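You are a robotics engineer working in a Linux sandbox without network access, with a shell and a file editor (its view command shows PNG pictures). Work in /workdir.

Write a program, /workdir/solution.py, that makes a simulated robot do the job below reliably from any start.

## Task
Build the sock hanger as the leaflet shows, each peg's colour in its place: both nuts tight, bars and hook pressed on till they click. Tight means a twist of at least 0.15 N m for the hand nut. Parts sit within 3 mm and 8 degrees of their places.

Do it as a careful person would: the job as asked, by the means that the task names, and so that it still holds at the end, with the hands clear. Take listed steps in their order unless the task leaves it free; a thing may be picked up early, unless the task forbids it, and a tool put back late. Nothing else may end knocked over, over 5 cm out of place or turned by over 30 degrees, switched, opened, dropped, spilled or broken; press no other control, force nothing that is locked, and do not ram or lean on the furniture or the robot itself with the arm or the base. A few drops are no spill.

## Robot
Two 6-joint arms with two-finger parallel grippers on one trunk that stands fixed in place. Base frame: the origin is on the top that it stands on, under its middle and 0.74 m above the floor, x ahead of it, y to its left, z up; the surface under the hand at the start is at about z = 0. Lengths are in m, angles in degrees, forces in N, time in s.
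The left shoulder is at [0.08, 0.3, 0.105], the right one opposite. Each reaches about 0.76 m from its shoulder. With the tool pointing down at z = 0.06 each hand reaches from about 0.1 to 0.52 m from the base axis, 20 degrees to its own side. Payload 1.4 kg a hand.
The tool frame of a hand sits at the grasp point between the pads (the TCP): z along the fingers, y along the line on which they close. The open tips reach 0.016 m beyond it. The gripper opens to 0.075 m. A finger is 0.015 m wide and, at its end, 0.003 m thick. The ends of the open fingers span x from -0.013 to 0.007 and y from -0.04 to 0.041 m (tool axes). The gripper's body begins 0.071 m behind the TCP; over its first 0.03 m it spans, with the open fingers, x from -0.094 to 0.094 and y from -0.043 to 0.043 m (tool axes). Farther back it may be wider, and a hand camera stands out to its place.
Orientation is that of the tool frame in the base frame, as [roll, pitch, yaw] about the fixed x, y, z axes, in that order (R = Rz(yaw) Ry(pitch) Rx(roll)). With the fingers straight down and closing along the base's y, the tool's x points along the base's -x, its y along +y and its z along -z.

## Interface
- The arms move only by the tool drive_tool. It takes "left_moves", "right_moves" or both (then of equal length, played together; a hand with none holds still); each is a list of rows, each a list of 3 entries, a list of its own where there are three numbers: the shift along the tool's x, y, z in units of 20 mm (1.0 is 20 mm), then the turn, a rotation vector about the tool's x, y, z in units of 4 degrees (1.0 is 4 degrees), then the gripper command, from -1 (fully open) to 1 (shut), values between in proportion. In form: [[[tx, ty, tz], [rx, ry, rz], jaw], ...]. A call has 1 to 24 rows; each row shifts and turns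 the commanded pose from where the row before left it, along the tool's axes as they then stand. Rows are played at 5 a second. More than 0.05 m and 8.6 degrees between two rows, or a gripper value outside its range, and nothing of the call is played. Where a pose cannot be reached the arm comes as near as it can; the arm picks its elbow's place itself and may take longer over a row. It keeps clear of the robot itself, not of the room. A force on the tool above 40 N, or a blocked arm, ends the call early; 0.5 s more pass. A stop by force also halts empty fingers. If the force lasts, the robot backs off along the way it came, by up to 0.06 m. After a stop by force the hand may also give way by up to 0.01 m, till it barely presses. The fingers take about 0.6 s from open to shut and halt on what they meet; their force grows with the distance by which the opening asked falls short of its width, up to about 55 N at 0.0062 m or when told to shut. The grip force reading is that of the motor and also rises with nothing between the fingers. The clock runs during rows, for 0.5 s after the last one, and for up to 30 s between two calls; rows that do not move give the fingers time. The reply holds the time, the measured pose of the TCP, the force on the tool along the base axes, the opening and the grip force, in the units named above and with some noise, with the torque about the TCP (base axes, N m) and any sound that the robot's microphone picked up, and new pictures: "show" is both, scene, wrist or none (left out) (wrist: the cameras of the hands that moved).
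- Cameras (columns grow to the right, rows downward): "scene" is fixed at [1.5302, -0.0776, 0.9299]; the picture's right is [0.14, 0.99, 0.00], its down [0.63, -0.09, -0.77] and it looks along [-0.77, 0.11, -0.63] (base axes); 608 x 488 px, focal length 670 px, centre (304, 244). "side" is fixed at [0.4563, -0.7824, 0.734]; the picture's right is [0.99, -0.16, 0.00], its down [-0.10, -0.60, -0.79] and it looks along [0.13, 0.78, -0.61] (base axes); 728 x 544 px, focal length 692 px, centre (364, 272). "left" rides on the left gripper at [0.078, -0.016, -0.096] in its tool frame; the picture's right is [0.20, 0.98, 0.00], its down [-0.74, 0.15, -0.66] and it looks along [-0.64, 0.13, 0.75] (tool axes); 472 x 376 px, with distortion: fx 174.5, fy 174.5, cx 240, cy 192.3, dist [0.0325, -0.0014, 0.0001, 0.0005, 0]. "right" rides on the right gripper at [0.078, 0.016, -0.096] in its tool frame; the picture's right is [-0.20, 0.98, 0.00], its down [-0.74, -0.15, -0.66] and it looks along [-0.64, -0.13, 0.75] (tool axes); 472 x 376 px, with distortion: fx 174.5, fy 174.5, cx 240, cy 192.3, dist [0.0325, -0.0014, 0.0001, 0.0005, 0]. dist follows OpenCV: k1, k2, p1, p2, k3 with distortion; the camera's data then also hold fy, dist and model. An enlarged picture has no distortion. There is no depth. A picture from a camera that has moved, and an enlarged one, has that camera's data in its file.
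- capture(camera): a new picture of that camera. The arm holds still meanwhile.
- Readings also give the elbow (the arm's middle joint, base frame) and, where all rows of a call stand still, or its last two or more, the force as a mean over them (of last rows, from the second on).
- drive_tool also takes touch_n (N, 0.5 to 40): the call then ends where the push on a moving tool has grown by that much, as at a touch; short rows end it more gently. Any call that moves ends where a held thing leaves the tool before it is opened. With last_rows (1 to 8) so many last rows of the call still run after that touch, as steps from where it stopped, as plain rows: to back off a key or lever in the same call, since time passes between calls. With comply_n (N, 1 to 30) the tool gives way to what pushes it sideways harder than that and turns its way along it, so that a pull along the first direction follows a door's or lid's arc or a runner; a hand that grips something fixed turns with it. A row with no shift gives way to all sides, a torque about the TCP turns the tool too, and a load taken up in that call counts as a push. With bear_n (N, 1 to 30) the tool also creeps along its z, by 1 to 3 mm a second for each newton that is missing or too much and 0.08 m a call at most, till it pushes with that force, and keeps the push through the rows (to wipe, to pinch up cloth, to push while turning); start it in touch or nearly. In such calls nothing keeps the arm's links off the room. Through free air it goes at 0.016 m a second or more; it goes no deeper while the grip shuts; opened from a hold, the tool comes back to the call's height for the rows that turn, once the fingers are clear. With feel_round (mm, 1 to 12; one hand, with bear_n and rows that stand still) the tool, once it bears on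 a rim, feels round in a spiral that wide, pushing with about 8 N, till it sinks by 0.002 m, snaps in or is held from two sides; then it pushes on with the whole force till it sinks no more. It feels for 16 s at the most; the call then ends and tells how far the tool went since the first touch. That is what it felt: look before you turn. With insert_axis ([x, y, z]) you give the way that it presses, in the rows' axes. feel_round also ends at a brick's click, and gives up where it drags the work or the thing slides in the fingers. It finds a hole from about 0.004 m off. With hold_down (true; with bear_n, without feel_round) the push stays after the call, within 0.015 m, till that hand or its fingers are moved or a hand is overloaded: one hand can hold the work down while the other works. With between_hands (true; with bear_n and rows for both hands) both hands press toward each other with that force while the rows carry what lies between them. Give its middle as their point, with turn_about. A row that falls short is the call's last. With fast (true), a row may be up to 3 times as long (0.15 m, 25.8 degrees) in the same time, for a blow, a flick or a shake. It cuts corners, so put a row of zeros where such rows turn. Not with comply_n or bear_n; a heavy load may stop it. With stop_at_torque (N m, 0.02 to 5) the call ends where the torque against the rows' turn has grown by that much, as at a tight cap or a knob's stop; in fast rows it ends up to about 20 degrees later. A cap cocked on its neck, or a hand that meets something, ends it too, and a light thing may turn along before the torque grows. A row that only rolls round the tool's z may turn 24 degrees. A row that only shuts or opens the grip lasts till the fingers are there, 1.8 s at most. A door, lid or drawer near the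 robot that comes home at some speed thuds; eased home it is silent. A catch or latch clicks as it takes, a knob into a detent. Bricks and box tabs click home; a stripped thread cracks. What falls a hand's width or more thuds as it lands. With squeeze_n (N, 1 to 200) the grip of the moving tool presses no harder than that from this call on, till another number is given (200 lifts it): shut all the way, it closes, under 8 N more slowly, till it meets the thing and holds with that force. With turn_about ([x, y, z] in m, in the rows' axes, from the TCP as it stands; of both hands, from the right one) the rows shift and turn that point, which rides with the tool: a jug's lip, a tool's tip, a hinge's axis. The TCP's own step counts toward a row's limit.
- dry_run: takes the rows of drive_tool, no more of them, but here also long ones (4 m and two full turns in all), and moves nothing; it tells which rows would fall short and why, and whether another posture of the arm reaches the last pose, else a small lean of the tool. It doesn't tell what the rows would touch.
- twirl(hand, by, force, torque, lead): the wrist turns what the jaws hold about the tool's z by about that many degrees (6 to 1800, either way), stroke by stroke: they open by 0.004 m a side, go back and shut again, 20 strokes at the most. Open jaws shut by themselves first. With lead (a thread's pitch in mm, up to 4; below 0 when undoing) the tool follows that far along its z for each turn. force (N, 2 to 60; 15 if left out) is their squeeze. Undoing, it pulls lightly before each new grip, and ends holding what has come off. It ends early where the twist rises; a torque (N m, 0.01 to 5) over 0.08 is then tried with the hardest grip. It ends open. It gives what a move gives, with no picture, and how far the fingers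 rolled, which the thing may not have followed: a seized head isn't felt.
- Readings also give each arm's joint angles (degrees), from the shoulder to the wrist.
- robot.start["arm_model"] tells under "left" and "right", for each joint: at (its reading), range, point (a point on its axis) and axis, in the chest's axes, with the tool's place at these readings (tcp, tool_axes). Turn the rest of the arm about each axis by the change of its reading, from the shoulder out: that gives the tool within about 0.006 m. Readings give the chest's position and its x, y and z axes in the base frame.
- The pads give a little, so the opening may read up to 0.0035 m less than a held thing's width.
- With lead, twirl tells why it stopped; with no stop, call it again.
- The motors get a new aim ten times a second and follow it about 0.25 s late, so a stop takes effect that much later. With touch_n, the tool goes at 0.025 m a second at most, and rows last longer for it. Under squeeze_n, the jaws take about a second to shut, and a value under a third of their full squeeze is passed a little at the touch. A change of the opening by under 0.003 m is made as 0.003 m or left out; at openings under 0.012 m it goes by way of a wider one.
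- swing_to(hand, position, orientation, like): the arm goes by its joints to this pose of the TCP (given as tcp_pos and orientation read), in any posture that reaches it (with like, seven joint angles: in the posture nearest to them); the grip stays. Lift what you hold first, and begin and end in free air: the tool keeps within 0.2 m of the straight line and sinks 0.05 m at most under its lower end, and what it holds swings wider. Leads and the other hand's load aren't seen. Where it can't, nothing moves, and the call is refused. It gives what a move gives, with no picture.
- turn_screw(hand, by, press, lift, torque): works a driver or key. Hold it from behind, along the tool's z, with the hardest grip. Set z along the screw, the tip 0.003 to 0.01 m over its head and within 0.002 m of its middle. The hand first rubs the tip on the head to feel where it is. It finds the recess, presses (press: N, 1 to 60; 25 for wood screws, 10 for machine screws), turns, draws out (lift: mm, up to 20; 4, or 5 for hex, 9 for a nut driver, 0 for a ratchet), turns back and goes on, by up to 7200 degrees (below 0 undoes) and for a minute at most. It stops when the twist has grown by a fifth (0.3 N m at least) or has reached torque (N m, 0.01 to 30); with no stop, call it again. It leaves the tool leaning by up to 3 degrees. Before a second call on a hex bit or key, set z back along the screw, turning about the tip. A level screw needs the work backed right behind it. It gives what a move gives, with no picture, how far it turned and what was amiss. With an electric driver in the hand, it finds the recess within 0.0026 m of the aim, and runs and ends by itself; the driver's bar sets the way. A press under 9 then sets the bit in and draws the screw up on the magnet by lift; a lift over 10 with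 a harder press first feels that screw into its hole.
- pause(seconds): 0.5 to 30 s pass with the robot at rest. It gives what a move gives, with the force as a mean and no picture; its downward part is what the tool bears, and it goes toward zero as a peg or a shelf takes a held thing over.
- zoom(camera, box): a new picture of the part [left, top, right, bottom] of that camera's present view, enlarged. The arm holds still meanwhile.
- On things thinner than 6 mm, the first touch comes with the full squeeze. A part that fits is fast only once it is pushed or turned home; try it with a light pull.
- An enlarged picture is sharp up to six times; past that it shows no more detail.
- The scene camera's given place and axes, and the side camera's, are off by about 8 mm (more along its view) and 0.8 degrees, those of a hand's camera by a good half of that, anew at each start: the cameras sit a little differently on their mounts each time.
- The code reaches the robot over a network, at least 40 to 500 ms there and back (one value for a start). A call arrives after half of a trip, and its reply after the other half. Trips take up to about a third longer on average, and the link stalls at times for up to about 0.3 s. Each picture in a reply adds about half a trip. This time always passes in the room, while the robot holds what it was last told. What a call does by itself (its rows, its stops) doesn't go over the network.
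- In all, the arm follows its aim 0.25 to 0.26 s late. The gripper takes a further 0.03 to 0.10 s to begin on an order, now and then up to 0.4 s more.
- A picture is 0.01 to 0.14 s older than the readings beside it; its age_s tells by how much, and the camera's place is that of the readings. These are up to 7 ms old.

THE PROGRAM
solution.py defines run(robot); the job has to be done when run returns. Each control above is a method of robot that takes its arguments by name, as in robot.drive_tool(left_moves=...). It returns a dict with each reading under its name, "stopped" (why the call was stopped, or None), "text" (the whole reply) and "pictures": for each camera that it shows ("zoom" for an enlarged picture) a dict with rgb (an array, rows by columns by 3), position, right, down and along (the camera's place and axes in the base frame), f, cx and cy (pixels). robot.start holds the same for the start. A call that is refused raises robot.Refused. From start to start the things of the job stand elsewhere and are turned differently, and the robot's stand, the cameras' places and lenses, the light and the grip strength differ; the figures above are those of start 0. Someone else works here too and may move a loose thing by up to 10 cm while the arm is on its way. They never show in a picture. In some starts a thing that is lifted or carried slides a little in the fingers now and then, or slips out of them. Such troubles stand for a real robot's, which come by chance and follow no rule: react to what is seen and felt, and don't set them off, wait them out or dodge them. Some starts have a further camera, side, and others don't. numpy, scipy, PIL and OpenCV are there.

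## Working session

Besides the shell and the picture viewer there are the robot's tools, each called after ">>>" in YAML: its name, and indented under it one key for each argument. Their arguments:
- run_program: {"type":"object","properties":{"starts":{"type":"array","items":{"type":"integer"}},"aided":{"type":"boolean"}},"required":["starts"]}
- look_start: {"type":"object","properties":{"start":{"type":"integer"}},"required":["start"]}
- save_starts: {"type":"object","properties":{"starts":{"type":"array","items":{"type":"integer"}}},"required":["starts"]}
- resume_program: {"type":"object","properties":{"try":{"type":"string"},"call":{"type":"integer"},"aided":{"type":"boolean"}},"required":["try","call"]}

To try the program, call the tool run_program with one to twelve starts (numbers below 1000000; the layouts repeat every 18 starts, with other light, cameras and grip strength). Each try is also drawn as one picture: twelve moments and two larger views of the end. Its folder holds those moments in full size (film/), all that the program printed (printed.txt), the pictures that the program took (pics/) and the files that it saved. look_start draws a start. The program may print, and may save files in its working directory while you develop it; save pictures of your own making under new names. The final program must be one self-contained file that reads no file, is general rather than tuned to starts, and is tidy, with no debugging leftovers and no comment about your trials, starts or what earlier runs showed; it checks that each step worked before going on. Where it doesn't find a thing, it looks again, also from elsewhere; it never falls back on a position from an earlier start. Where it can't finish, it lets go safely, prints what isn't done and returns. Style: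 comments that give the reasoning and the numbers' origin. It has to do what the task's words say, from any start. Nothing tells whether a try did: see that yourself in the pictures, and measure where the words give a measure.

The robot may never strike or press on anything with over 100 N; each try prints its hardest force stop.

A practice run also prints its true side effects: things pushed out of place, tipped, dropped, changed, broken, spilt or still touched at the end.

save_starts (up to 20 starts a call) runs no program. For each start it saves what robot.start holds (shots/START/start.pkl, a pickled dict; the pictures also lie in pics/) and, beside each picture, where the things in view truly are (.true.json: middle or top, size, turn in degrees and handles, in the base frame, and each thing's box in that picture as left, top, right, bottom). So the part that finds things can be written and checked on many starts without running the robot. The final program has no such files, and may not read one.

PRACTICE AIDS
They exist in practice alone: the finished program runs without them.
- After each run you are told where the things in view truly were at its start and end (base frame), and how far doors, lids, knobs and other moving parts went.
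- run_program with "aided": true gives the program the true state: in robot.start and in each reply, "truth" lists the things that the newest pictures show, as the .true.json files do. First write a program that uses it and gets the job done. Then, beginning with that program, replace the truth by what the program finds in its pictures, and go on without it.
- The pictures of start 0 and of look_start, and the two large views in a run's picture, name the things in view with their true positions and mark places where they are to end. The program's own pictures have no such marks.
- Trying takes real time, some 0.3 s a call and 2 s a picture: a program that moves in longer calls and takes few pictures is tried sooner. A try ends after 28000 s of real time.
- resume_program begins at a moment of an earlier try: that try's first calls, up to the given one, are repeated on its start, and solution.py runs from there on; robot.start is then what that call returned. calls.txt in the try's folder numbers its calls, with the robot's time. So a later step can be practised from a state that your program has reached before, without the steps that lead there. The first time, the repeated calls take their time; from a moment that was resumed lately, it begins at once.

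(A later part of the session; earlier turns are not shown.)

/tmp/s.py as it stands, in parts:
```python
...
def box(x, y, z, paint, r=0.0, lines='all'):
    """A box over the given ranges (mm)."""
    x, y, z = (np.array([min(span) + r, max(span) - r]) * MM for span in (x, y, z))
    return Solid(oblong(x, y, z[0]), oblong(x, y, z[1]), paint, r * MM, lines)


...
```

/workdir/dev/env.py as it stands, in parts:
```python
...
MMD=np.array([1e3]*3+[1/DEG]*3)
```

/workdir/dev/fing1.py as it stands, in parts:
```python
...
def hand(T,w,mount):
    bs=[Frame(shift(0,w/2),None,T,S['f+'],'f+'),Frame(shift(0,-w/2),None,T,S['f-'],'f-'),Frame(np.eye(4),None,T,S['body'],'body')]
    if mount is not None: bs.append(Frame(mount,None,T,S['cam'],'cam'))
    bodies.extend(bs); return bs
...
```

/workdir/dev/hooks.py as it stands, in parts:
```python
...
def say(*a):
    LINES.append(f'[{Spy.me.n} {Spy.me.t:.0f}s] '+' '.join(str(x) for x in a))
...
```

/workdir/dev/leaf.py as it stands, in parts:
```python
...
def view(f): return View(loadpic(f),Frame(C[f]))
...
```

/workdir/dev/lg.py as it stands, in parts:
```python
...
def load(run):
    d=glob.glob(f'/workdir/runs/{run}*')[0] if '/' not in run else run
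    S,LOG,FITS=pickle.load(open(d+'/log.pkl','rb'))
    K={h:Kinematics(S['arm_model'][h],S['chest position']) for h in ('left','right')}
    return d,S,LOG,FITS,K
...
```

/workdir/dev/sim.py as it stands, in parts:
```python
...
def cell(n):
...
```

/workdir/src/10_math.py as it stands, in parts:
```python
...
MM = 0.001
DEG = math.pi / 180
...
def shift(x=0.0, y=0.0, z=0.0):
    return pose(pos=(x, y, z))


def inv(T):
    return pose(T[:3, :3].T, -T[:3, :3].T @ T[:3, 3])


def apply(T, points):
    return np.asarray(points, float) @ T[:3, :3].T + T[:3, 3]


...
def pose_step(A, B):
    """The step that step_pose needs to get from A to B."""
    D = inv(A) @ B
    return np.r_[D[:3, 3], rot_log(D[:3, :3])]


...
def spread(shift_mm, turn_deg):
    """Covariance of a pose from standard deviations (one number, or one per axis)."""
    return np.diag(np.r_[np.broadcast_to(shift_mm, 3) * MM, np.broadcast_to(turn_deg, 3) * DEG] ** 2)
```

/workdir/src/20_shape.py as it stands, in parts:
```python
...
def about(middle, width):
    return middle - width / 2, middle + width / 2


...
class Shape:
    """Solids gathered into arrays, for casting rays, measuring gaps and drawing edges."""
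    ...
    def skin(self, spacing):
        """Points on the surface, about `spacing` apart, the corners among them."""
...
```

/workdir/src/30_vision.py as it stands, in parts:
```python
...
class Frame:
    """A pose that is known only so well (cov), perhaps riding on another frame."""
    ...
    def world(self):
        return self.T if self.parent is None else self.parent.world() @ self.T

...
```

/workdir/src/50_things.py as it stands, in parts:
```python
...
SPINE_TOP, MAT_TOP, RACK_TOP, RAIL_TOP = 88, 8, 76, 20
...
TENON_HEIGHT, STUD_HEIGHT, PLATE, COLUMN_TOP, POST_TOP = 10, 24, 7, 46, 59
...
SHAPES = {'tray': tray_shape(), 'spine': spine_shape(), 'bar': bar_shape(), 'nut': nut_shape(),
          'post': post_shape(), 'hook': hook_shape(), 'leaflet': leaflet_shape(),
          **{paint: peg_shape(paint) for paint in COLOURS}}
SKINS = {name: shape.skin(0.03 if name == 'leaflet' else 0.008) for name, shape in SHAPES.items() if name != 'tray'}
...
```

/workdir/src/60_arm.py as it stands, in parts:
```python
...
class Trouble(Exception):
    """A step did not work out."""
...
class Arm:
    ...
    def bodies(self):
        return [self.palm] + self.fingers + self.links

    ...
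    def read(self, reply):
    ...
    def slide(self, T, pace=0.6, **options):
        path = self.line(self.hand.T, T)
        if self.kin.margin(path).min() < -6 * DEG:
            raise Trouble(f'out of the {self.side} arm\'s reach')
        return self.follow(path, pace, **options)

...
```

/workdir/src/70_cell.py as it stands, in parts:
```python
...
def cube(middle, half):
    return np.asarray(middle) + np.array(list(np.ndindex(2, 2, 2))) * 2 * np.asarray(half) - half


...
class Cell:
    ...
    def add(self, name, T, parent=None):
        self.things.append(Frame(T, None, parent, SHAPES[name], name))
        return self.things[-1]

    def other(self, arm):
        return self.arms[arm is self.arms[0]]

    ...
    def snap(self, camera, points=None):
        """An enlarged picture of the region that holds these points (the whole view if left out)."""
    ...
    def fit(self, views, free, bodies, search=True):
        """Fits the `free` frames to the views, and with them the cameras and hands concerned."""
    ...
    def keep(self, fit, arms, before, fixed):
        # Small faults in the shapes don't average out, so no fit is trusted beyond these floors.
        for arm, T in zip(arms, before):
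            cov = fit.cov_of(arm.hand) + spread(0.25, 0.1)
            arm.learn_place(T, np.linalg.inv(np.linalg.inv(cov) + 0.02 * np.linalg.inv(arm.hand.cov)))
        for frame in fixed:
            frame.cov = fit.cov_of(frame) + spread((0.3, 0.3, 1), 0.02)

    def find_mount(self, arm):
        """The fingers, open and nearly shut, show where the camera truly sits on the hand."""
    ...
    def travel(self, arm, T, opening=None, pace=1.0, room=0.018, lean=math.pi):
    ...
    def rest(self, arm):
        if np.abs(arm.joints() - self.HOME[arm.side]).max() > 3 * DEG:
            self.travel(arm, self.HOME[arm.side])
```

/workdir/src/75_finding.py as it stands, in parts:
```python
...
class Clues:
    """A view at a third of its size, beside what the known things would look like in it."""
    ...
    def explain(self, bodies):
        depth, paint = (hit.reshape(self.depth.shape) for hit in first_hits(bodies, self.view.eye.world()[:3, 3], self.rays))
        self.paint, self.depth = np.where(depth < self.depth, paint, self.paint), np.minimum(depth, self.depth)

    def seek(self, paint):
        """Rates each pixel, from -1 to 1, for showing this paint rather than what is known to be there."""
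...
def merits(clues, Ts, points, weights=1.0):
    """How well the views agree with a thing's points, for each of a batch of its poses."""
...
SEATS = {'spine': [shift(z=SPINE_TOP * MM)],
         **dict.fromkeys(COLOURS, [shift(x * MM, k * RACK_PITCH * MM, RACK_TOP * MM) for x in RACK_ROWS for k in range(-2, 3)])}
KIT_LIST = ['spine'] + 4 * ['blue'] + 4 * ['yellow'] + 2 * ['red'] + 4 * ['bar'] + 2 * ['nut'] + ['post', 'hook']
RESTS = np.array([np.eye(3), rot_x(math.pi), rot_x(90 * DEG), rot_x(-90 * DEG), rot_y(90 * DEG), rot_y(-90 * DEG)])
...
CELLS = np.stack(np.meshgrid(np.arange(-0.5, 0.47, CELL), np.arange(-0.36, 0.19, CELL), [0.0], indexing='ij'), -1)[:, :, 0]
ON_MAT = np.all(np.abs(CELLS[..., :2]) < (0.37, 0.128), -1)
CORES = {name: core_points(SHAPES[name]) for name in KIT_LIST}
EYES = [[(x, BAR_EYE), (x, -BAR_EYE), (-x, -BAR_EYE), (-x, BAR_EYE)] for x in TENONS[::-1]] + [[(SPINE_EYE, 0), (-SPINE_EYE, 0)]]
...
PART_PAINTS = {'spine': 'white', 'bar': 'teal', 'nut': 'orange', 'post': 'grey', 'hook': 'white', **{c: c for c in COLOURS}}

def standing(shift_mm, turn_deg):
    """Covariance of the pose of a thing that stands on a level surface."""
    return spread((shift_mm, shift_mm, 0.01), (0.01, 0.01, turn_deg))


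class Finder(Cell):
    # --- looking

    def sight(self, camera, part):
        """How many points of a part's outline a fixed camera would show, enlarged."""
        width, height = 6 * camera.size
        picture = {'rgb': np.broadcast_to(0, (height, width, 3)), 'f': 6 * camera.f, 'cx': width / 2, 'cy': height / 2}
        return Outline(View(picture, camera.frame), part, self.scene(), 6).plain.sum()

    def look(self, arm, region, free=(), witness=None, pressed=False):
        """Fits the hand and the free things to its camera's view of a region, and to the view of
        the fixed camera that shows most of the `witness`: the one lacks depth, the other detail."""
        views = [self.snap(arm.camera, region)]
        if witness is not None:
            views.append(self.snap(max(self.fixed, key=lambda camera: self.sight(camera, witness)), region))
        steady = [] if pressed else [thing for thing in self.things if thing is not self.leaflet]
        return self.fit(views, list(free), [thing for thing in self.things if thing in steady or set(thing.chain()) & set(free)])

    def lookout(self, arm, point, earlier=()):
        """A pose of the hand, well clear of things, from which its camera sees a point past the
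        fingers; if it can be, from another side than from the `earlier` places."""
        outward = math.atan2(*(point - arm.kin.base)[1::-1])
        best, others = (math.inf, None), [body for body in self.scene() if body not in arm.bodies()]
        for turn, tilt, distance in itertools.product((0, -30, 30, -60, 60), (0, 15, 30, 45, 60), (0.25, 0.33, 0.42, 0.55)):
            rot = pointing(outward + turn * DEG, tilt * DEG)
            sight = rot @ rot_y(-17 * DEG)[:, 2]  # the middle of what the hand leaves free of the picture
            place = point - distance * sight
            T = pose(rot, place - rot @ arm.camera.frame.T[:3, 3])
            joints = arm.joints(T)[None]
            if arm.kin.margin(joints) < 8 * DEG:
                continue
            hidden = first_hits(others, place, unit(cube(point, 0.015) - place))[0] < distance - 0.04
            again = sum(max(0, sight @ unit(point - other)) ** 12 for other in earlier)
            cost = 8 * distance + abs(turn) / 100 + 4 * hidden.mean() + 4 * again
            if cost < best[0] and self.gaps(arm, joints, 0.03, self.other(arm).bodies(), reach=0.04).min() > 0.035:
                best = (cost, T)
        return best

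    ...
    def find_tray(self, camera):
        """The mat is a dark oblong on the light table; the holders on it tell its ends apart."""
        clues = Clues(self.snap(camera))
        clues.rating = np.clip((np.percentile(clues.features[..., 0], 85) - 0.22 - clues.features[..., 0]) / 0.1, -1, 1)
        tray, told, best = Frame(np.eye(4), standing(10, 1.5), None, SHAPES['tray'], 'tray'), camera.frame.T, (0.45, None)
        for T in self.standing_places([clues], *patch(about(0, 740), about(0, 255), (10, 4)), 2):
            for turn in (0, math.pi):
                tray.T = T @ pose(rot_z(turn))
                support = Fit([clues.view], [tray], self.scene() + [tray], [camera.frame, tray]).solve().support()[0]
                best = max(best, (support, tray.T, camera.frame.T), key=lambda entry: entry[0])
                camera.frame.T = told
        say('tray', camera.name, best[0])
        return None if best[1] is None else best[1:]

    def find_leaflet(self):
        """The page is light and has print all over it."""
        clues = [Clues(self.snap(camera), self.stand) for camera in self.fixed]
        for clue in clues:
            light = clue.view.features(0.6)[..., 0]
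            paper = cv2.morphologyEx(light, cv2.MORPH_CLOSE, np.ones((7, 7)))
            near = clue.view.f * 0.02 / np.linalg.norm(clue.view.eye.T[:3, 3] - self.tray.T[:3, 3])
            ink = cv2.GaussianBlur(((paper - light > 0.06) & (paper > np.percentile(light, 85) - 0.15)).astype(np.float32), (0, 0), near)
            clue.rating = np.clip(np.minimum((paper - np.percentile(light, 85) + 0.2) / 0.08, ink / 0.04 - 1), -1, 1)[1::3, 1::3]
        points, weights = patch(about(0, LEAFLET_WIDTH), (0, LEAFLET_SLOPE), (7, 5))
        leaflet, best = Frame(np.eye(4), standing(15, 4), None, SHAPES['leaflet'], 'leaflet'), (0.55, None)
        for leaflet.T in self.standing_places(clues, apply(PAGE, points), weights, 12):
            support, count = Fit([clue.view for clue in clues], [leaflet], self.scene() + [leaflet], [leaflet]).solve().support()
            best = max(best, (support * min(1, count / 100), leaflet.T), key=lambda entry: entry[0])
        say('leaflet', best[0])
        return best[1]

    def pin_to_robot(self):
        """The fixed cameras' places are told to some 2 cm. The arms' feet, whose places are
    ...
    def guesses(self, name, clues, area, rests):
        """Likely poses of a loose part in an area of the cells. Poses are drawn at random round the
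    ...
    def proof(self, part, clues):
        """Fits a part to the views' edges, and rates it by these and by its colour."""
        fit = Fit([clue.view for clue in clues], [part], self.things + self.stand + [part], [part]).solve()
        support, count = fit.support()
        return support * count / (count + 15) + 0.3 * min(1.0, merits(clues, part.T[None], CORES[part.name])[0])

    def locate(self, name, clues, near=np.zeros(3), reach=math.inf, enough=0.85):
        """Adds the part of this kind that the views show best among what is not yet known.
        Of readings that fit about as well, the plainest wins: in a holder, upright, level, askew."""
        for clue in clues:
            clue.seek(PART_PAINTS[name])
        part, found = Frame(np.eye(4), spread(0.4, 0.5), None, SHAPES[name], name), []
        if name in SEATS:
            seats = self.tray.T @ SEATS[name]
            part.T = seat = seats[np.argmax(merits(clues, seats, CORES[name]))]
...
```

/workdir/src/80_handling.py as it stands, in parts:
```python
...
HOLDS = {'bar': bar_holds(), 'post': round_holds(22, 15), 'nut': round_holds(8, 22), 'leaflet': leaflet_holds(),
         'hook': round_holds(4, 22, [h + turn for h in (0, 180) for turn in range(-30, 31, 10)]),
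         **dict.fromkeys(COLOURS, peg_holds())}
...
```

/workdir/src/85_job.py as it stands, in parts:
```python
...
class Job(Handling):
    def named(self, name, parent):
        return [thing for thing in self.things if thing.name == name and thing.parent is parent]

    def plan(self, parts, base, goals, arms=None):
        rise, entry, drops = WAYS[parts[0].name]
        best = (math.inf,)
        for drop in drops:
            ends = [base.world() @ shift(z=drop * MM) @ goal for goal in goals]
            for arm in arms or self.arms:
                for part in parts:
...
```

```bash
cd /workdir; python3 - <<'E'
p='src/75_finding.py'; s=open(p).read()
a=s.index("    def locate(")
s=s[:a]+'''    def locate(self, name, clues, least, near=np.zeros(3), reach=math.inf, enough=0.85):
        """Adds the part of this kind that the views show best among what is not yet known, if it is rated
        `least` or more. A true pose rates about 1 and a false one about 0.5. Of poses that fit about as
        well, the plainest wins: in a holder, upright, level, askew."""
        for clue in clues:
            clue.seek(PART_PAINTS[name])
        part, found = Frame(np.eye(4), spread(0.4, 0.5), None, SHAPES[name], name), [(0.0, None)]
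        if name in SEATS:
            seats = self.tray.T @ SEATS[name]
            part.T = seat = seats[np.argmax(merits(clues, seats, CORES[name]))]
            found.append((self.proof(part, clues) + 0.15, seat))
        around = np.linalg.norm(apply(self.tray.T, CELLS)[..., :2] - near[:2], axis=2) < reach
        turn = 3 * MM / part.shape.radius / DEG
        for area, upright in itertools.product((around & ON_MAT, around & ~ON_MAT), (True, False)):
            if area.sum() < 20 or best_of(found)[0] > enough:
                continue
            # A bar's two faces look alike, so it is never taken to lie on its back.
            Ts, level = self.guesses(name, clues, area, RESTS[:1] if upright else RESTS[1 + (name == 'bar'):]), []
            for part.T in Ts[np.argsort(-merits(clues, Ts, CORES[name]))[:10]]:
                axes = block_diag(part.T[:3, :3], part.T[:3, :3])
                part.cov = axes.T @ standing(2.5, turn) @ axes
                level.append((self.proof(part, clues) + 0.06 + 0.06 * upright, part.T))
            found += level
            part.cov = spread(2.5, 1.5 * turn)
            for _, part.T in sorted(level, key=lambda entry: -entry[0])[:4 * (best_of(found)[0] < enough)]:
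                found.append((self.proof(part, clues), part.T))
        rating, T = best_of(found)
        self.debug = found[1:]
        say('locate', name, round(rating, 2), None if T is None else pose_step(self.tray.world(), T) * MMD)
        if rating < least:
            return None
        part = self.add(name, inv(self.tray.T) @ T, self.tray)
        for clue in clues:
            clue.explain([part])
        return part

    def keepsake(self, view):
        """Clues from a view, which stay true when the arms move on."""
        view.eye = Frame(view.eye.world())
        view.shades = [Frame(body.world(), shape=body.shape) for arm in self.arms for body in arm.bodies()]
        return Clues(view, self.things + self.stand)

    def fixed_clues(self, regions):
        clues = []
        for camera in self.fixed:
            views = [self.snap(camera, region) for region in regions]
            self.fit(views, [], self.kit()).keep()
            clues += [self.keepsake(view) for view in views]
        return clues

    def hand_clues(self, arms, point, size, earlier=()):
        """Takes a hand to where it overlooks a point; what it sees of known things also calibrates it."""
        places = [clue.view.eye.T[:3, 3] for clue in earlier]
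        _, T, arm = best_of([(*self.lookout(arm, point, places), arm) for arm in arms])
        if T is None:
            return []
        self.rest(self.other(arm))
        self.travel(arm, T, 0.03)
        views = [self.snap(arm.camera), self.snap(arm.camera, cube(point, (size, size, 0.04)))]
        self.fit(views, [], self.kit()).keep()
        return [self.keepsake(views[1])]

    def find_furniture(self):
        """Finds the tray and the leaflet, and brings the fixed cameras into one frame with the tray."""
        seen = {camera: self.find_tray(camera) for camera in self.fixed}
        seen = {camera: result for camera, result in seen.items() if result}
        if not seen:
            return False
        self.things, self.fixed = [], list(seen)
        self.tray = self.add('tray', seen[self.fixed[0]][0])
        for camera, (tray, eye) in seen.items():
            camera.frame.T, camera.frame.cov = self.tray.T @ inv(tray) @ eye, spread((3, 3, 8), 0.3)
        leaflet = self.find_leaflet()
        if leaflet is not None:
            self.leaflet = self.add('leaflet', leaflet)
        return leaflet is not None

    def survey(self):
        """Finds everything, and calibrates the hand cameras and the left arm on the way."""
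        left, right = self.arms
        for attempt in range(3):
            if self.find_furniture():
                break
            left.slide(shift(-0.03, 0, 0.04) @ left.hand.T)
        else:
            raise Trouble('the tray and the leaflet are not both to be seen')
        self.pin_to_robot()

        # Till the parts are found, the arms keep out of the whole space that they could fill.
        self.stand.append(Frame(np.eye(4), None, self.tray, UNKNOWN_SHAPE))
        left.slide(shift(z=0.04) @ left.hand.T)
        right.slide(shift(0, -0.01, 0.03) @ right.hand.T)
        for arm, postures in ((right, [self.HOME['right']]), (left, [])):
            if not any(self.travel(arm, posture) or self.find_mount(arm) for posture in postures + ASIDE[arm.side]):
                raise Trouble(f'the {arm.side} camera does not show its fingers')

        on_tray = lambda x: apply(self.tray.T, (x, 0, 0.04))
        clues = self.fixed_clues([apply(self.tray.T, cube((x, 0, 0.05), (0.2, 0.14, 0.05))) for x in (-0.2, 0.2)])
        missing = [name for name in KIT_LIST if name not in SEATS or not self.locate(name, clues, 0.85, reach=0)]
        for least, spots in ((0.78, (-0.3, 0.05)), (0.72, (-0.33,)), (0.66, (-0.1, -0.3)), (0.6, (0.2, -0.33))):
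            for x in spots if missing else ():
                clues += self.hand_clues([left], on_tray(x), 0.13, clues)
            missing = [name for name in missing if not self.locate(name, clues, least)]
        self.stand.pop()
        if missing:
            raise Trouble('not found: ' + ', '.join(missing))
        self.spine = self.named('spine', self.tray)[0]
'''
s=s.replace("def standing(shift_mm","def best_of(entries):\n    return max(entries, key=lambda entry: entry[0])\n\n\ndef standing(shift_mm")
s=s.replace("best = max(best, (support, tray.T, camera.frame.T), key=lambda entry: entry[0])","best = best_of([best, (support, tray.T, camera.frame.T)])")
s=s.replace("best = max(best, (support * min(1, count / 100), leaflet.T), key=lambda entry: entry[0])","best = best_of([best, (support * min(1, count / 100), leaflet.T)])")
s=s.replace("best, others = (math.inf, None)","best, others = (-math.inf, None)").replace("cost = 8 * distance + abs(turn) / 100 + 4 * hidden.mean() + 4 * again\n            if cost < best[0]","merit = -8 * distance - abs(turn) / 100 - 4 * hidden.mean() - 4 * again\n            if merit > best[0]").replace("best = (cost, T)","best = (merit, T)")
s=s.replace("CORES = {","UNKNOWN_SHAPE = Shape([box(about(0, 740), about(0, 255), (0, SPINE_TOP + STUD_HEIGHT), 'clear', lines='none')])\n# Postures with the hand off the tray and over the bare table, against which the black fingers show well.\nASIDE = {'left': [np.array([swing, -20, 95, 72, 0, 0]) * DEG for swing in (60, 40)],\n         'right': [np.array([-40, -25, 75, 60, yaw, 0]) * DEG for yaw in (-15, 15)]}\nCORES = {")
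s=s.replace("""        steady = [] if pressed else [thing for thing in self.things if thing is not self.leaflet]
""","""        steady = [] if pressed else self.kit()
""")
s=s.replace("""    # --- looking

    def sight""","""    def named(self, name, parent):
        return [thing for thing in self.things if thing.name == name and thing.parent is parent]

    def kit(self):
        return [thing for thing in self.things if thing.name != 'leaflet']

    # --- looking

    def sight""")
open(p,'w').write(s)
E
grep -n "def gaps" -A3 src/70_cell.py; python3 - <<'E'
exec(open('/workdir/dev/sim.py').read())
c=cell(1)
for a in c.arms: print(a.side,a.kin.low/DEG,a.kin.high/DEG)
for k,v in HOLDS.items(): print(k,len(v), len(SKINS[k]))
print(len(c.arms[0].skin(.02)))
E
```

```text
101:    def gaps(self, arm, joints, opening, ignore=(), load=None, reach=0.03):
102-        """The gap from each point of an arm and its load to all else, for a batch of true joints."""
103-        tools, links = arm.layout(joints)
104-        skin = arm.skin(opening)
left [-173.  -88.    2.  -88.  -88. -118.] [148. 118. 175.  88.  88. 118.]
right [-148.  -88.    2.  -88.  -88. -118.] [173. 118. 175.  88.  88. 118.]
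bar 840 190
post 756 192
nut 756 56
leaflet 63 430
hook 294 131
blue 252 84
yellow 252 84
red 252 84
680
```

```bash
cd /workdir; python3 - <<'E'
exec(open('/workdir/dev/sim.py').read())
import re
for n in sorted(os.listdir('shots'),key=int):
    s=pickle.load(open(f'shots/{n}/start.pkl','rb')); print(n,round(s['right_joint angles'][0]),end='; ')
print()
S={}
for f in glob.glob('runs/03[2-5]*/trace.txt'):
    for l in open(f):
        if '] fit ' in l:
            m=re.findall(r'(\w+):([\d.]+),([\d.]+)\(([\d.]+)/(\d+)\)',l)
            for name,a,b,s,n in m[:1]: S.setdefault((name,len(m)>1),[]).append((float(s),int(n),float(a),float(b)))
for k,v in sorted(S.items()):
    v=np.array(v); print(k,len(v),'sup',np.percentile(v[:,0],[0,10,50]),'n',np.percentile(v[:,1],[0,50]),'mm',np.percentile(v[:,2],[50,90,100]),'deg',np.percentile(v[:,3],[50,90,100]))
E
grep -v "\] fit " runs/032_start3/trace.txt | tail -22 | cut -c1-200 | head -14; cat runs/032_start3/printed.txt | tail -5 | cut -c1-300
```

```text
0 -15; 1 -15; 2 -15; 3 -15; 4 -15; 5 -15; 6 -17; 7 -15; 8 -15; 9 -36; 10 -16; 11 -38; 12 -15; 13 -15; 14 -15; 15 -15; 16 -15; 17 -39; 18 -15; 19 -15; 20 -15; 100 -36; 20002 -15; 54321 -15; 300003 -15; 777777 -16; 
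('bar', False) 6 sup [0.77 0.79 0.88] n [13. 25.] mm [0.45 0.65 0.7 ] deg [0.2  0.35 0.4 ]
('bar', True) 26 sup [0.66 0.77 0.91] n [119.  180.5] mm [1.   1.85 3.5 ] deg [0.6 1.4 3. ]
('blue', False) 4 sup [0.56 0.59 0.72] n [15.  16.5] mm [1.35 1.7  1.7 ] deg [0.3  1.38 1.8 ]
('blue', True) 22 sup [0.74 0.79 0.86] n [ 88. 136.] mm [0.7  1.69 2.3 ] deg [0.8 2.  4.6]
('hook', False) 1 sup [1. 1. 1.] n [30. 30.] mm [0.9 0.9 0.9] deg [0.2 0.2 0.2]
('leaflet', False) 12 sup [0.78 0.87 0.9 ] n [342. 401.] mm [ 6.25 23.85 32.1 ] deg [0.85 3.08 3.5 ]
('nut', False) 6 sup [0.72 0.72 0.79] n [25.  37.5] mm [1.05 2.4  3.  ] deg [0.1 0.8 0.8]
('nut', True) 23 sup [0.59 0.63 0.8 ] n [27. 32.] mm [0.5 2.4 6.2] deg [0.1  0.96 1.7 ]
('post', False) 1 sup [0.94 0.94 0.94] n [89. 89.] mm [1.8 1.8 1.8] deg [0.5 0.5 0.5]
('post', True) 4 sup [0.86 0.88 0.94] n [212.  220.5] mm [0.5  1.05 1.2 ] deg [0.35 0.47 0.5 ]
('red', False) 4 sup [0.33 0.36 0.46] n [12. 18.] mm [1.05 1.17 1.2 ] deg [0.5  0.91 1.  ]
('red', True) 12 sup [0.84 0.86 0.9 ] n [ 83.  127.5] mm [0.8  1.38 1.8 ] deg [0.45 3.24 3.8 ]
('spine', False) 4 sup [0.61 0.62 0.71] n [ 75.  106.5] mm [0.4  0.74 0.8 ] deg [0.25 0.72 0.9 ]
('tray', False) 5 sup [0.75 0.75 0.82] n [848. 874.] mm [0.7 1.5 1.5] deg [0.   0.22 0.3 ]
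('yellow', False) 12 sup [0.56 0.57 0.77] n [13. 16.] mm [0.55 0.97 1.2 ] deg [0.4 0.7 1.4]
('yellow', True) 81 sup [0.72 0.76 0.79] n [ 88. 136.] mm [0.6 1.5 3.8] deg [0.9 2.  2.3]
[70 99s]   grip [ 0.3  -0.34  0.23]
[78 107s]   over [-1.02 -0.69  6.32] aside [0. 0.]
[81 109s]   peck [ 0.26 -0.72 -4.16] seen [ 0.74  0.03 -2.54] [ 0.12 -0.34  0.01] base [-0.02 -0.06 -0.77  0.01  0.08 -0.03] [-1.4 -1.6  0.5]
[85 112s] bar [-0.04  0.08  0.89 -0.42  0.31  0.12] spine [ 0.26 -0.26  0.03  0.36  0.08 -0.02]
[85 112s] plan bar 2.7 right [263.7   0.   20. ] [-80.   0.   0.] (56, 90, array([  0., -24.,   2.])) 0.003
[91 120s]   grip [0.23 0.54 1.29]
[94 124s] STOPPED drive_tool stopped in row 5 (right hand): the held thing left the tool; the commanded pose is now the measured one
[94 124s] ()-t))
                                             ~^^
  File "solution.py", line 1597, in put_bars
    self.bars = [self.mount('bar', places(x, 0, 0), self.arms[1:], [min(self.named('bar', self.tray), key=lambda bar: bar.T[0, 3])])
                 ~~~~~~~~~~^^^^^^^^^^^^^^^^^^^^^^^^^^^^^^^^^^^^^^^^^^^^^^^^^^^^^^^^^^^^^^^^^^^^^^^^^^^^^^^^^^^^^^^^^^^^^^^^^^^^^^^^^
  File "solution.py", line 1502, in mount
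    self.enter(arm, self.spine, goal, entry * MM, 7 * MM)
    ~~~~~~~~~~~^^^^^^^^^^^^^^^^^
  File "solution.py", line 1170, in travel
    raise Trouble(f'the {arm.side} arm was stopped: {reply["stopped"]}')
<run_path>.Trouble: the right arm was stopped: stopped in row 5 (right hand): the held thing left the tool; the commanded pose is now the measured one
```

```bash
cd /workdir; grep -v "\] fit " runs/032_start7/trace.txt | grep -E "turn|nut|strokes|tray" | awk 'NR<6 || /turn 40/ || /nut/ || /tray/ || /strokes/' | cut -c1-200; ls runs/032_start7; grep -v "\] fit " runs/032_start7/trace.txt | grep checkpoint
```

```text
[40 56s] plan nut 2.7 left [-30. 100.   8.] [   0. -100.   -2.] (38, 10, array([-1., -0.,  8.])) 0.01
[196 202s] tray [ 0.28 -0.46 -0.    0.    0.01 -0.06]
[228 230s] tray [-0.51 -0.46 -0.    0.01 -0.   -0.02]
[255 253s] tray [ 0.37  0.24 -0.    0.   -0.01 -0.01]
[281 281s] strokes [30, 66] (55, 89, array([ 0.,  2., 18.]))
[281 281s] plan nut 2.9 right [   0. -100.    8.] [38.  0.  7.] (47, 90, array([0., 0., 8.])) 0.01
[307 307s] nut [ 0.09 -0.09  6.12  0.83  0.01  0.19] spine [ 0.61 -0.35  0.22  0.38  0.03  0.06]
[309 310s] nut [38.21  0.02 12.66] 2097
[331 353s] nut [38.39  0.19 11.22] 1783
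[352 396s] nut [38.61  0.36 10.46] 1469
[376 441s] nut [38.78  0.48  9.58] 1157
[397 485s] nut [38.86  0.55  8.95] 843
[418 527s] nut [39.12  0.73  8.38] 528
[439 570s] nut [39.19  0.8   7.55] 214
[458 612s]   turn 40 62 0.0196 [-0.04 -0.17  0.1 ] None ['stopped']
[461 617s] nut [39.33  0.9   6.36] -99
[463 624s]   turn 40 41 0.0196 [ 0.11  0.1  -0.02] stopped in row 11 (right hand): the torque grew by the amount asked; the commanded pose is now the measured one ['stopped', 'stopped in row 11 (right
[467 628s] nut [39.24  0.85  6.36] -140
[471 636s]   turn 40 46 0.0196 [ 0.13  0.06 -0.03] stopped in row 13 (right hand): the torque grew by the amount asked; the commanded pose is now the measured one ['stopped', 'stopped in row 13 (right
[477 642s] tray [ 1.39 -0.62 -0.   -0.01  0.01 -0.31]
[477 642s] checkpoint nut1
[477 642s] strokes [138, 93] (45, 33, array([ 0.,  0., 18.]))
[477 642s] plan nut 3.0 left [ 30. 100.   8.] [-38.   0.   7.] (50, -10, array([ 1., -0.,  8.])) 0.01
[500 668s] nut [ 0.5   0.31  6.22 -0.6  -1.31  0.07] spine [ 0.52 -0.21  0.56  0.43 -0.07  0.18]
[502 673s] nut [-37.36   0.26  13.07] 2130
[527 739s] nut [-37.32   0.27  10.92] 1456
[548 800s] nut [-37.36   0.33   9.  ] 782
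[569 863s] nut [-37.43   0.36   7.13] 108
[577 883s]   turn 40 46 0.0199 [-0.12 -0.1  -0.02] stopped in row 12 (left hand): the torque grew by the amount asked; the commanded pose is now the measured one ['stopped', 'stopped in row 12 (left h
[581 887s] nut [-37.66   0.39   6.68] -73
[586 892s]   turn 40 1 0.0196 [ 0.03 -0.02 -0.03] stopped in row 3 (left hand): the torque grew by the amount asked; the commanded pose is now the measured one ['stopped', 'stopped in row 3 (left hand
[592 897s] tray [-1.36 -0.57 -0.   -0.    0.   -0.  ]
[592 897s] checkpoint nut2
calls.txt
cp_bars.pkl
cp_blue.pkl
cp_loose.pkl
cp_nut1.pkl
cp_nut2.pkl
cp_parked.pkl
cp_post.pkl
cp_ready.pkl
cp_staged.pkl
film
film.png
log.pkl
pics
printed.txt
solution.py
trace.txt
[18 23s] checkpoint ready
[40 56s] checkpoint parked
[59 86s] checkpoint staged
[153 162s] checkpoint loose
[257 253s] checkpoint bars
[281 281s] checkpoint post
[477 642s] checkpoint nut1
[592 897s] checkpoint nut2
[703 1007s] checkpoint blue
```

```bash
cd /workdir; grep -v "\] fit " runs/032_start7/trace.txt | grep -E "  turn" | cut -c1-70 | awk '{printf "%s | ", substr($0,index($0,"turn")+5); if (NR%3==0) print ""}'; echo; grep -v "\] fit " runs/031_start2/trace.txt | cut -c1-170 | tail -40
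```

```text
15 62 0.0214 [-0.01 -0.1   0.13] None ['stopped'] | 15 63 0.0206 [-0.03 -0.08  0.06] None ['stopped'] | 15 63 0.0207 [ 0.01 -0.15  0.1 ] None ['stopped'] | 
15 63 0.0214 [-0.02  0.01  0.12] None ['stopped'] | 15 63 0.0201 [-0.07 -0.06  0.08] None ['stopped'] | 15 63 0.0213 [-0.07 -0.05  0.1 ] None ['stopped'] | 
15 63 0.0206 [ 0.02 -0.08  0.09] None ['stopped'] | 15 63 0.0206 [-0.04  0.04  0.09] None ['stopped'] | 15 63 0.0213 [ 0.   -0.12  0.07] None ['stopped'] | 
15 63 0.0201 [ 0.02 -0.15  0.08] None ['stopped'] | 15 62 0.0213 [ 0.02 -0.12  0.09] None ['stopped'] | 15 62 0.0213 [0.02 0.01 0.1 ] None ['stopped'] | 
15 62 0.0199 [ 0.06 -0.09  0.12] None ['stopped'] | 15 63 0.0214 [ 0.1  -0.08  0.12] None ['stopped'] | 15 63 0.0204 [ 0.02 -0.1   0.13] None ['stopped'] | 
15 63 0.0201 [0.09 0.   0.1 ] None ['stopped'] | 15 63 0.0214 [-0.02 -0.14  0.03] None ['stopped'] | 15 63 0.0206 [-0.01  0.    0.09] None ['stopped'] | 
15 63 0.0207 [ 0.02 -0.02  0.08] None ['stopped'] | 15 63 0.0213 [-0.01 -0.05  0.12] None ['stopped'] | 15 63 0.0197 [ 0.02 -0.08  0.1 ] None ['stopped'] | 
15 63 0.0211 [ 0.   -0.07  0.07] None ['stopped'] | 15 63 0.0209 [ 0.06 -0.11  0.09] None ['stopped'] | 15 63 0.0202 [ 0.04 -0.05  0.05] None ['stopped'] | 
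15 63 0.0213 [ 0.01 -0.09  0.1 ] None ['stopped'] | 15 63 0.0201 [ 0.03 -0.11  0.08] None ['stopped'] | 15 63 0.0211 [-0.02 -0.01  0.08] None ['stopped'] | 
15 63 0.0211 [ 0.03 -0.05  0.12] None ['stopped'] | 15 63 0.0199 [-0.06  0.    0.09] None ['stopped'] | 15 63 0.0213 [0.02 0.04 0.1 ] None ['stopped'] | 
15 63 0.0206 [0.   0.   0.11] None ['stopped'] | 15 62 0.0199 [-0.03  0.05  0.09] None ['stopped'] | 15 63 0.0213 [-0.09 -0.13  0.08] None ['stopped'] | 
15 63 0.0204 [-0.02  0.05  0.08] None ['stopped'] | 40 62 0.0196 [-0.04 -0.17  0.1 ] None ['stopped'] | 40 41 0.0196 [ 0.11  0.1  -0.02] stopped in row 11 ( | 
40 46 0.0196 [ 0.13  0.06 -0.03] stopped in row 13 ( | 15 134 0.0207 [-0.07 -0.04  0.02] None ['stopped'] | 15 135 0.0202 [ 0.01 -0.04  0.04] None ['stopped'] | 
15 134 0.0201 [ 0.03 -0.03  0.02] None ['stopped'] | 15 135 0.0201 [ 0.   -0.05  0.07] None ['stopped'] | 15 135 0.0201 [-0.05 -0.02  0.03] None ['stopped'] | 
15 135 0.0201 [ 0.01 -0.03  0.07] None ['stopped'] | 15 135 0.0201 [-0.08 -0.03  0.09] None ['stopped'] | 15 135 0.0201 [-0.01 -0.01  0.06] None ['stopped'] | 
15 135 0.0201 [0.07 0.   0.04] None ['stopped'] | 15 135 0.0201 [-0.02 -0.06  0.09] None ['stopped'] | 15 135 0.0201 [-0.07 -0.03  0.04] None ['stopped'] | 
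15 135 0.0201 [ 0.04 -0.01  0.04] None ['stopped'] | 15 135 0.0201 [-0.04 -0.05  0.08] None ['stopped'] | 15 135 0.0197 [-0.13 -0.12  0.04] None ['stopped'] | 
15 134 0.0197 [0.05 0.05 0.04] None ['stopped'] | 15 135 0.0197 [0.05 0.06 0.02] None ['stopped'] | 40 46 0.0199 [-0.12 -0.1  -0.02] stopped in row 12 ( | 
40 1 0.0196 [ 0.03 -0.02 -0.03] stopped in row 3 (le | 
[422 565s] nut [-38.51  -0.14   6.38] spine [-0.94 -0.37  0.03  0.96 -0.   -0.03] (-77.0, [0.095, 0.117])
[424 570s] 10 0 10.3 0.0198 [ 0.54  0.31 -1.82 -0.03  0.03 -0.21] [ 0.09 -0.05  0.02] (-91.0, [0.095, 0.117])
[425 572s] 10 15 10.0 0.0198 [ 0.33  0.22 -1.4  -0.02  0.02 -0.12] [ 0.01 -0.02  0.05] (-106.0, [0.095, 0.117])
[426 574s] 10 30 10.8 0.0198 [ 0.25  0.34 -1.36 -0.03  0.03 -0.13] [-0.05 -0.04  0.05] (-121.0, [0.095, 0.117])
[427 576s] 10 45 9.8 0.0198 [ 0.18  0.44 -1.32 -0.06  0.04 -0.14] [-0.04  0.01  0.07] (-136.0, [0.095, 0.117])
[428 578s] 10 60 10.6 0.0198 [-0.18  1.18 -0.91 -0.13  0.1  -0.28] [-0.05 -0.13  0.08] (-151.0, [0.095, 0.117])
[429 579s] 10 75 10.6 0.0198 [-0.1   0.58 -0.55 -0.01  0.01 -0.11] [-0.09 -0.04  0.1 ] (-166.0, [0.095, 0.117])
[430 581s] 10 90 10.2 0.0198 [ 0.16  0.25 -0.83  0.01 -0.01 -0.08] [ 0.03 -0.05  0.02] (179.0, [0.095, 0.117])
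[431 583s] 10 105 10.1 0.0198 [-0.25  0.97 -1.06  0.02 -0.01 -0.26] [0.03 0.01 0.03] (165.0, [0.095, 0.117])
[432 585s] 10 120 10.7 0.02 [-0.19  0.41 -0.54  0.01 -0.01 -0.11] [ 0.   -0.03  0.09] (149.0, [0.091, 0.113])
[433 586s] open (149.0, [0.094, 0.116])
[435 591s] nut [-38.58  -0.11   5.91] spine [-0.91  0.02  0.06  0.95  0.01 -0.08] (149.0, [0.095, 0.117])
[437 595s] 15 0 12.3 0.02 [-0.19  0.29 -0.3   0.01  0.   -0.12] [-0.05 -0.12  0.07] (135.0, [0.093, 0.116])
[438 597s] 15 15 16.3 0.0208 [-0.37  0.56 -0.31  0.02 -0.   -0.2 ] [ 0.02 -0.1   0.16] (130.0, [0.094, 0.116])
[439 599s] 15 30 14.4 0.0212 [ 0.07  0.71 -0.9  -0.01  0.02 -0.27] [-0.1  -0.04  0.1 ] (127.0, [0.094, 0.116])
[440 602s] 15 45 13.3 0.0204 [-0.49  0.19 -0.46  0.03 -0.01  0.05] [ 0.03 -0.05  0.05] (127.0, [0.093, 0.115])
[441 603s] 15 60 14.3 0.0204 [-0.03  0.46 -0.73  0.03 -0.01 -0.17] [-0.05 -0.03  0.18] (126.0, [0.094, 0.116])
[442 604s] open (126.0, [0.095, 0.117])
[444 608s] nut [-38.46  -0.1    6.08] spine [-1.21  0.06 -0.06  0.89 -0.07 -0.17] (126.0, [0.095, 0.117])
[446 612s] 22 0 19.1 0.0204 [-1.39 -0.07 -0.03  0.03 -0.01  0.08] [0.06 0.   0.04] (126.0, [0.093, 0.115])
[447 614s] 22 15 20.1 0.0204 [-1.33  0.41 -0.    0.03 -0.01 -0.1 ] [0.06 0.01 0.2 ] (125.0, [0.092, 0.114])
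[448 616s] 22 30 23.5 0.021 [-0.14  0.53 -0.88 -0.    0.02 -0.18] [-0.02 -0.02  0.17] (124.0, [0.092, 0.114])
[449 618s] 22 45 20.7 0.0204 [-0.76  0.61 -0.45  0.05 -0.02 -0.07] [-0.05 -0.15  0.07] (124.0, [0.094, 0.116])
[450 620s] 22 60 18.2 0.02 [-0.35  1.18 -0.9  -0.01  0.02 -0.3 ] [-0.07 -0.09  0.27] (124.0, [0.094, 0.117])
[451 621s] open (124.0, [0.095, 0.117])
[453 624s] nut [-38.45  -0.08   5.97] spine [-1.51 -0.01 -0.14  0.96 -0.17 -0.23] (124.0, [0.095, 0.117])
[456 629s] 32 0 30.0 0.0204 [-0.28  0.1  -0.3   0.01 -0.   -0.02] [0.15 0.05 0.18] (124.0, [0.091, 0.113])
[457 631s] 32 15 26.2 0.0196 [ 1.63  0.63 -1.58 -0.03  0.03 -0.44] [-0.04  0.    0.25] (121.0, [0.09, 0.112])
[458 633s] 32 30 29.7 0.0204 [ 1.18  0.71 -0.9  -0.    0.01 -0.46] [-0.01 -0.06  0.3 ] (113.0, [0.092, 0.114])
[459 635s] 32 45 32.5 0.0208 [ 0.26  0.47 -0.67  0.01  0.   -0.23] [0.08 0.1  0.28] (112.0, [0.091, 0.113])
[460 636s] 32 60 28.3 0.02 [ 0.02  0.21 -0.67  0.    0.   -0.09] [-0.1  -0.06  0.04] (112.0, [0.092, 0.114])
[461 638s] open (112.0, [0.095, 0.117])
[463 641s] nut [-38.49  -0.05   5.94] spine [-1.67 -0.13 -0.21  0.96 -0.24 -0.33] (112.0, [0.095, 0.117])
[466 645s] 55 0 49.4 0.0204 [ 0.91  0.53 -0.71  0.01  0.01 -0.58] [0.09 0.06 0.57] (103.0, [0.091, 0.114])
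[467 647s] 55 15 50.2 0.0206 [ 0.44  0.41 -1.04 -0.01  0.02 -0.38] [-0.1  -0.11  0.17] (102.0, [0.091, 0.113])
[468 649s] 55 30 49.9 0.0196 [ 0.01  0.56 -1.   -0.01  0.02 -0.3 ] [0.04 0.01 0.27] (102.0, [0.091, 0.113])
[469 651s] 55 45 49.7 0.0196 [ 0.4   1.31 -0.49  0.05 -0.02 -0.66] [0.13 0.27 0.82] (92.0, [0.093, 0.115])
[470 652s] 55 60 50.0 0.0196 [ 0.89  1.96 -0.9  -0.01  0.02 -0.94] [-0.12 -0.02  0.83] (80.0, [0.094, 0.117])
[471 654s] open (79.0, [0.095, 0.117])
[473 657s] nut [-38.63  -0.02   5.94] spine [-1.93 -0.26 -0.2   0.91 -0.36 -0.43] (79.0, [0.095, 0.117])
```

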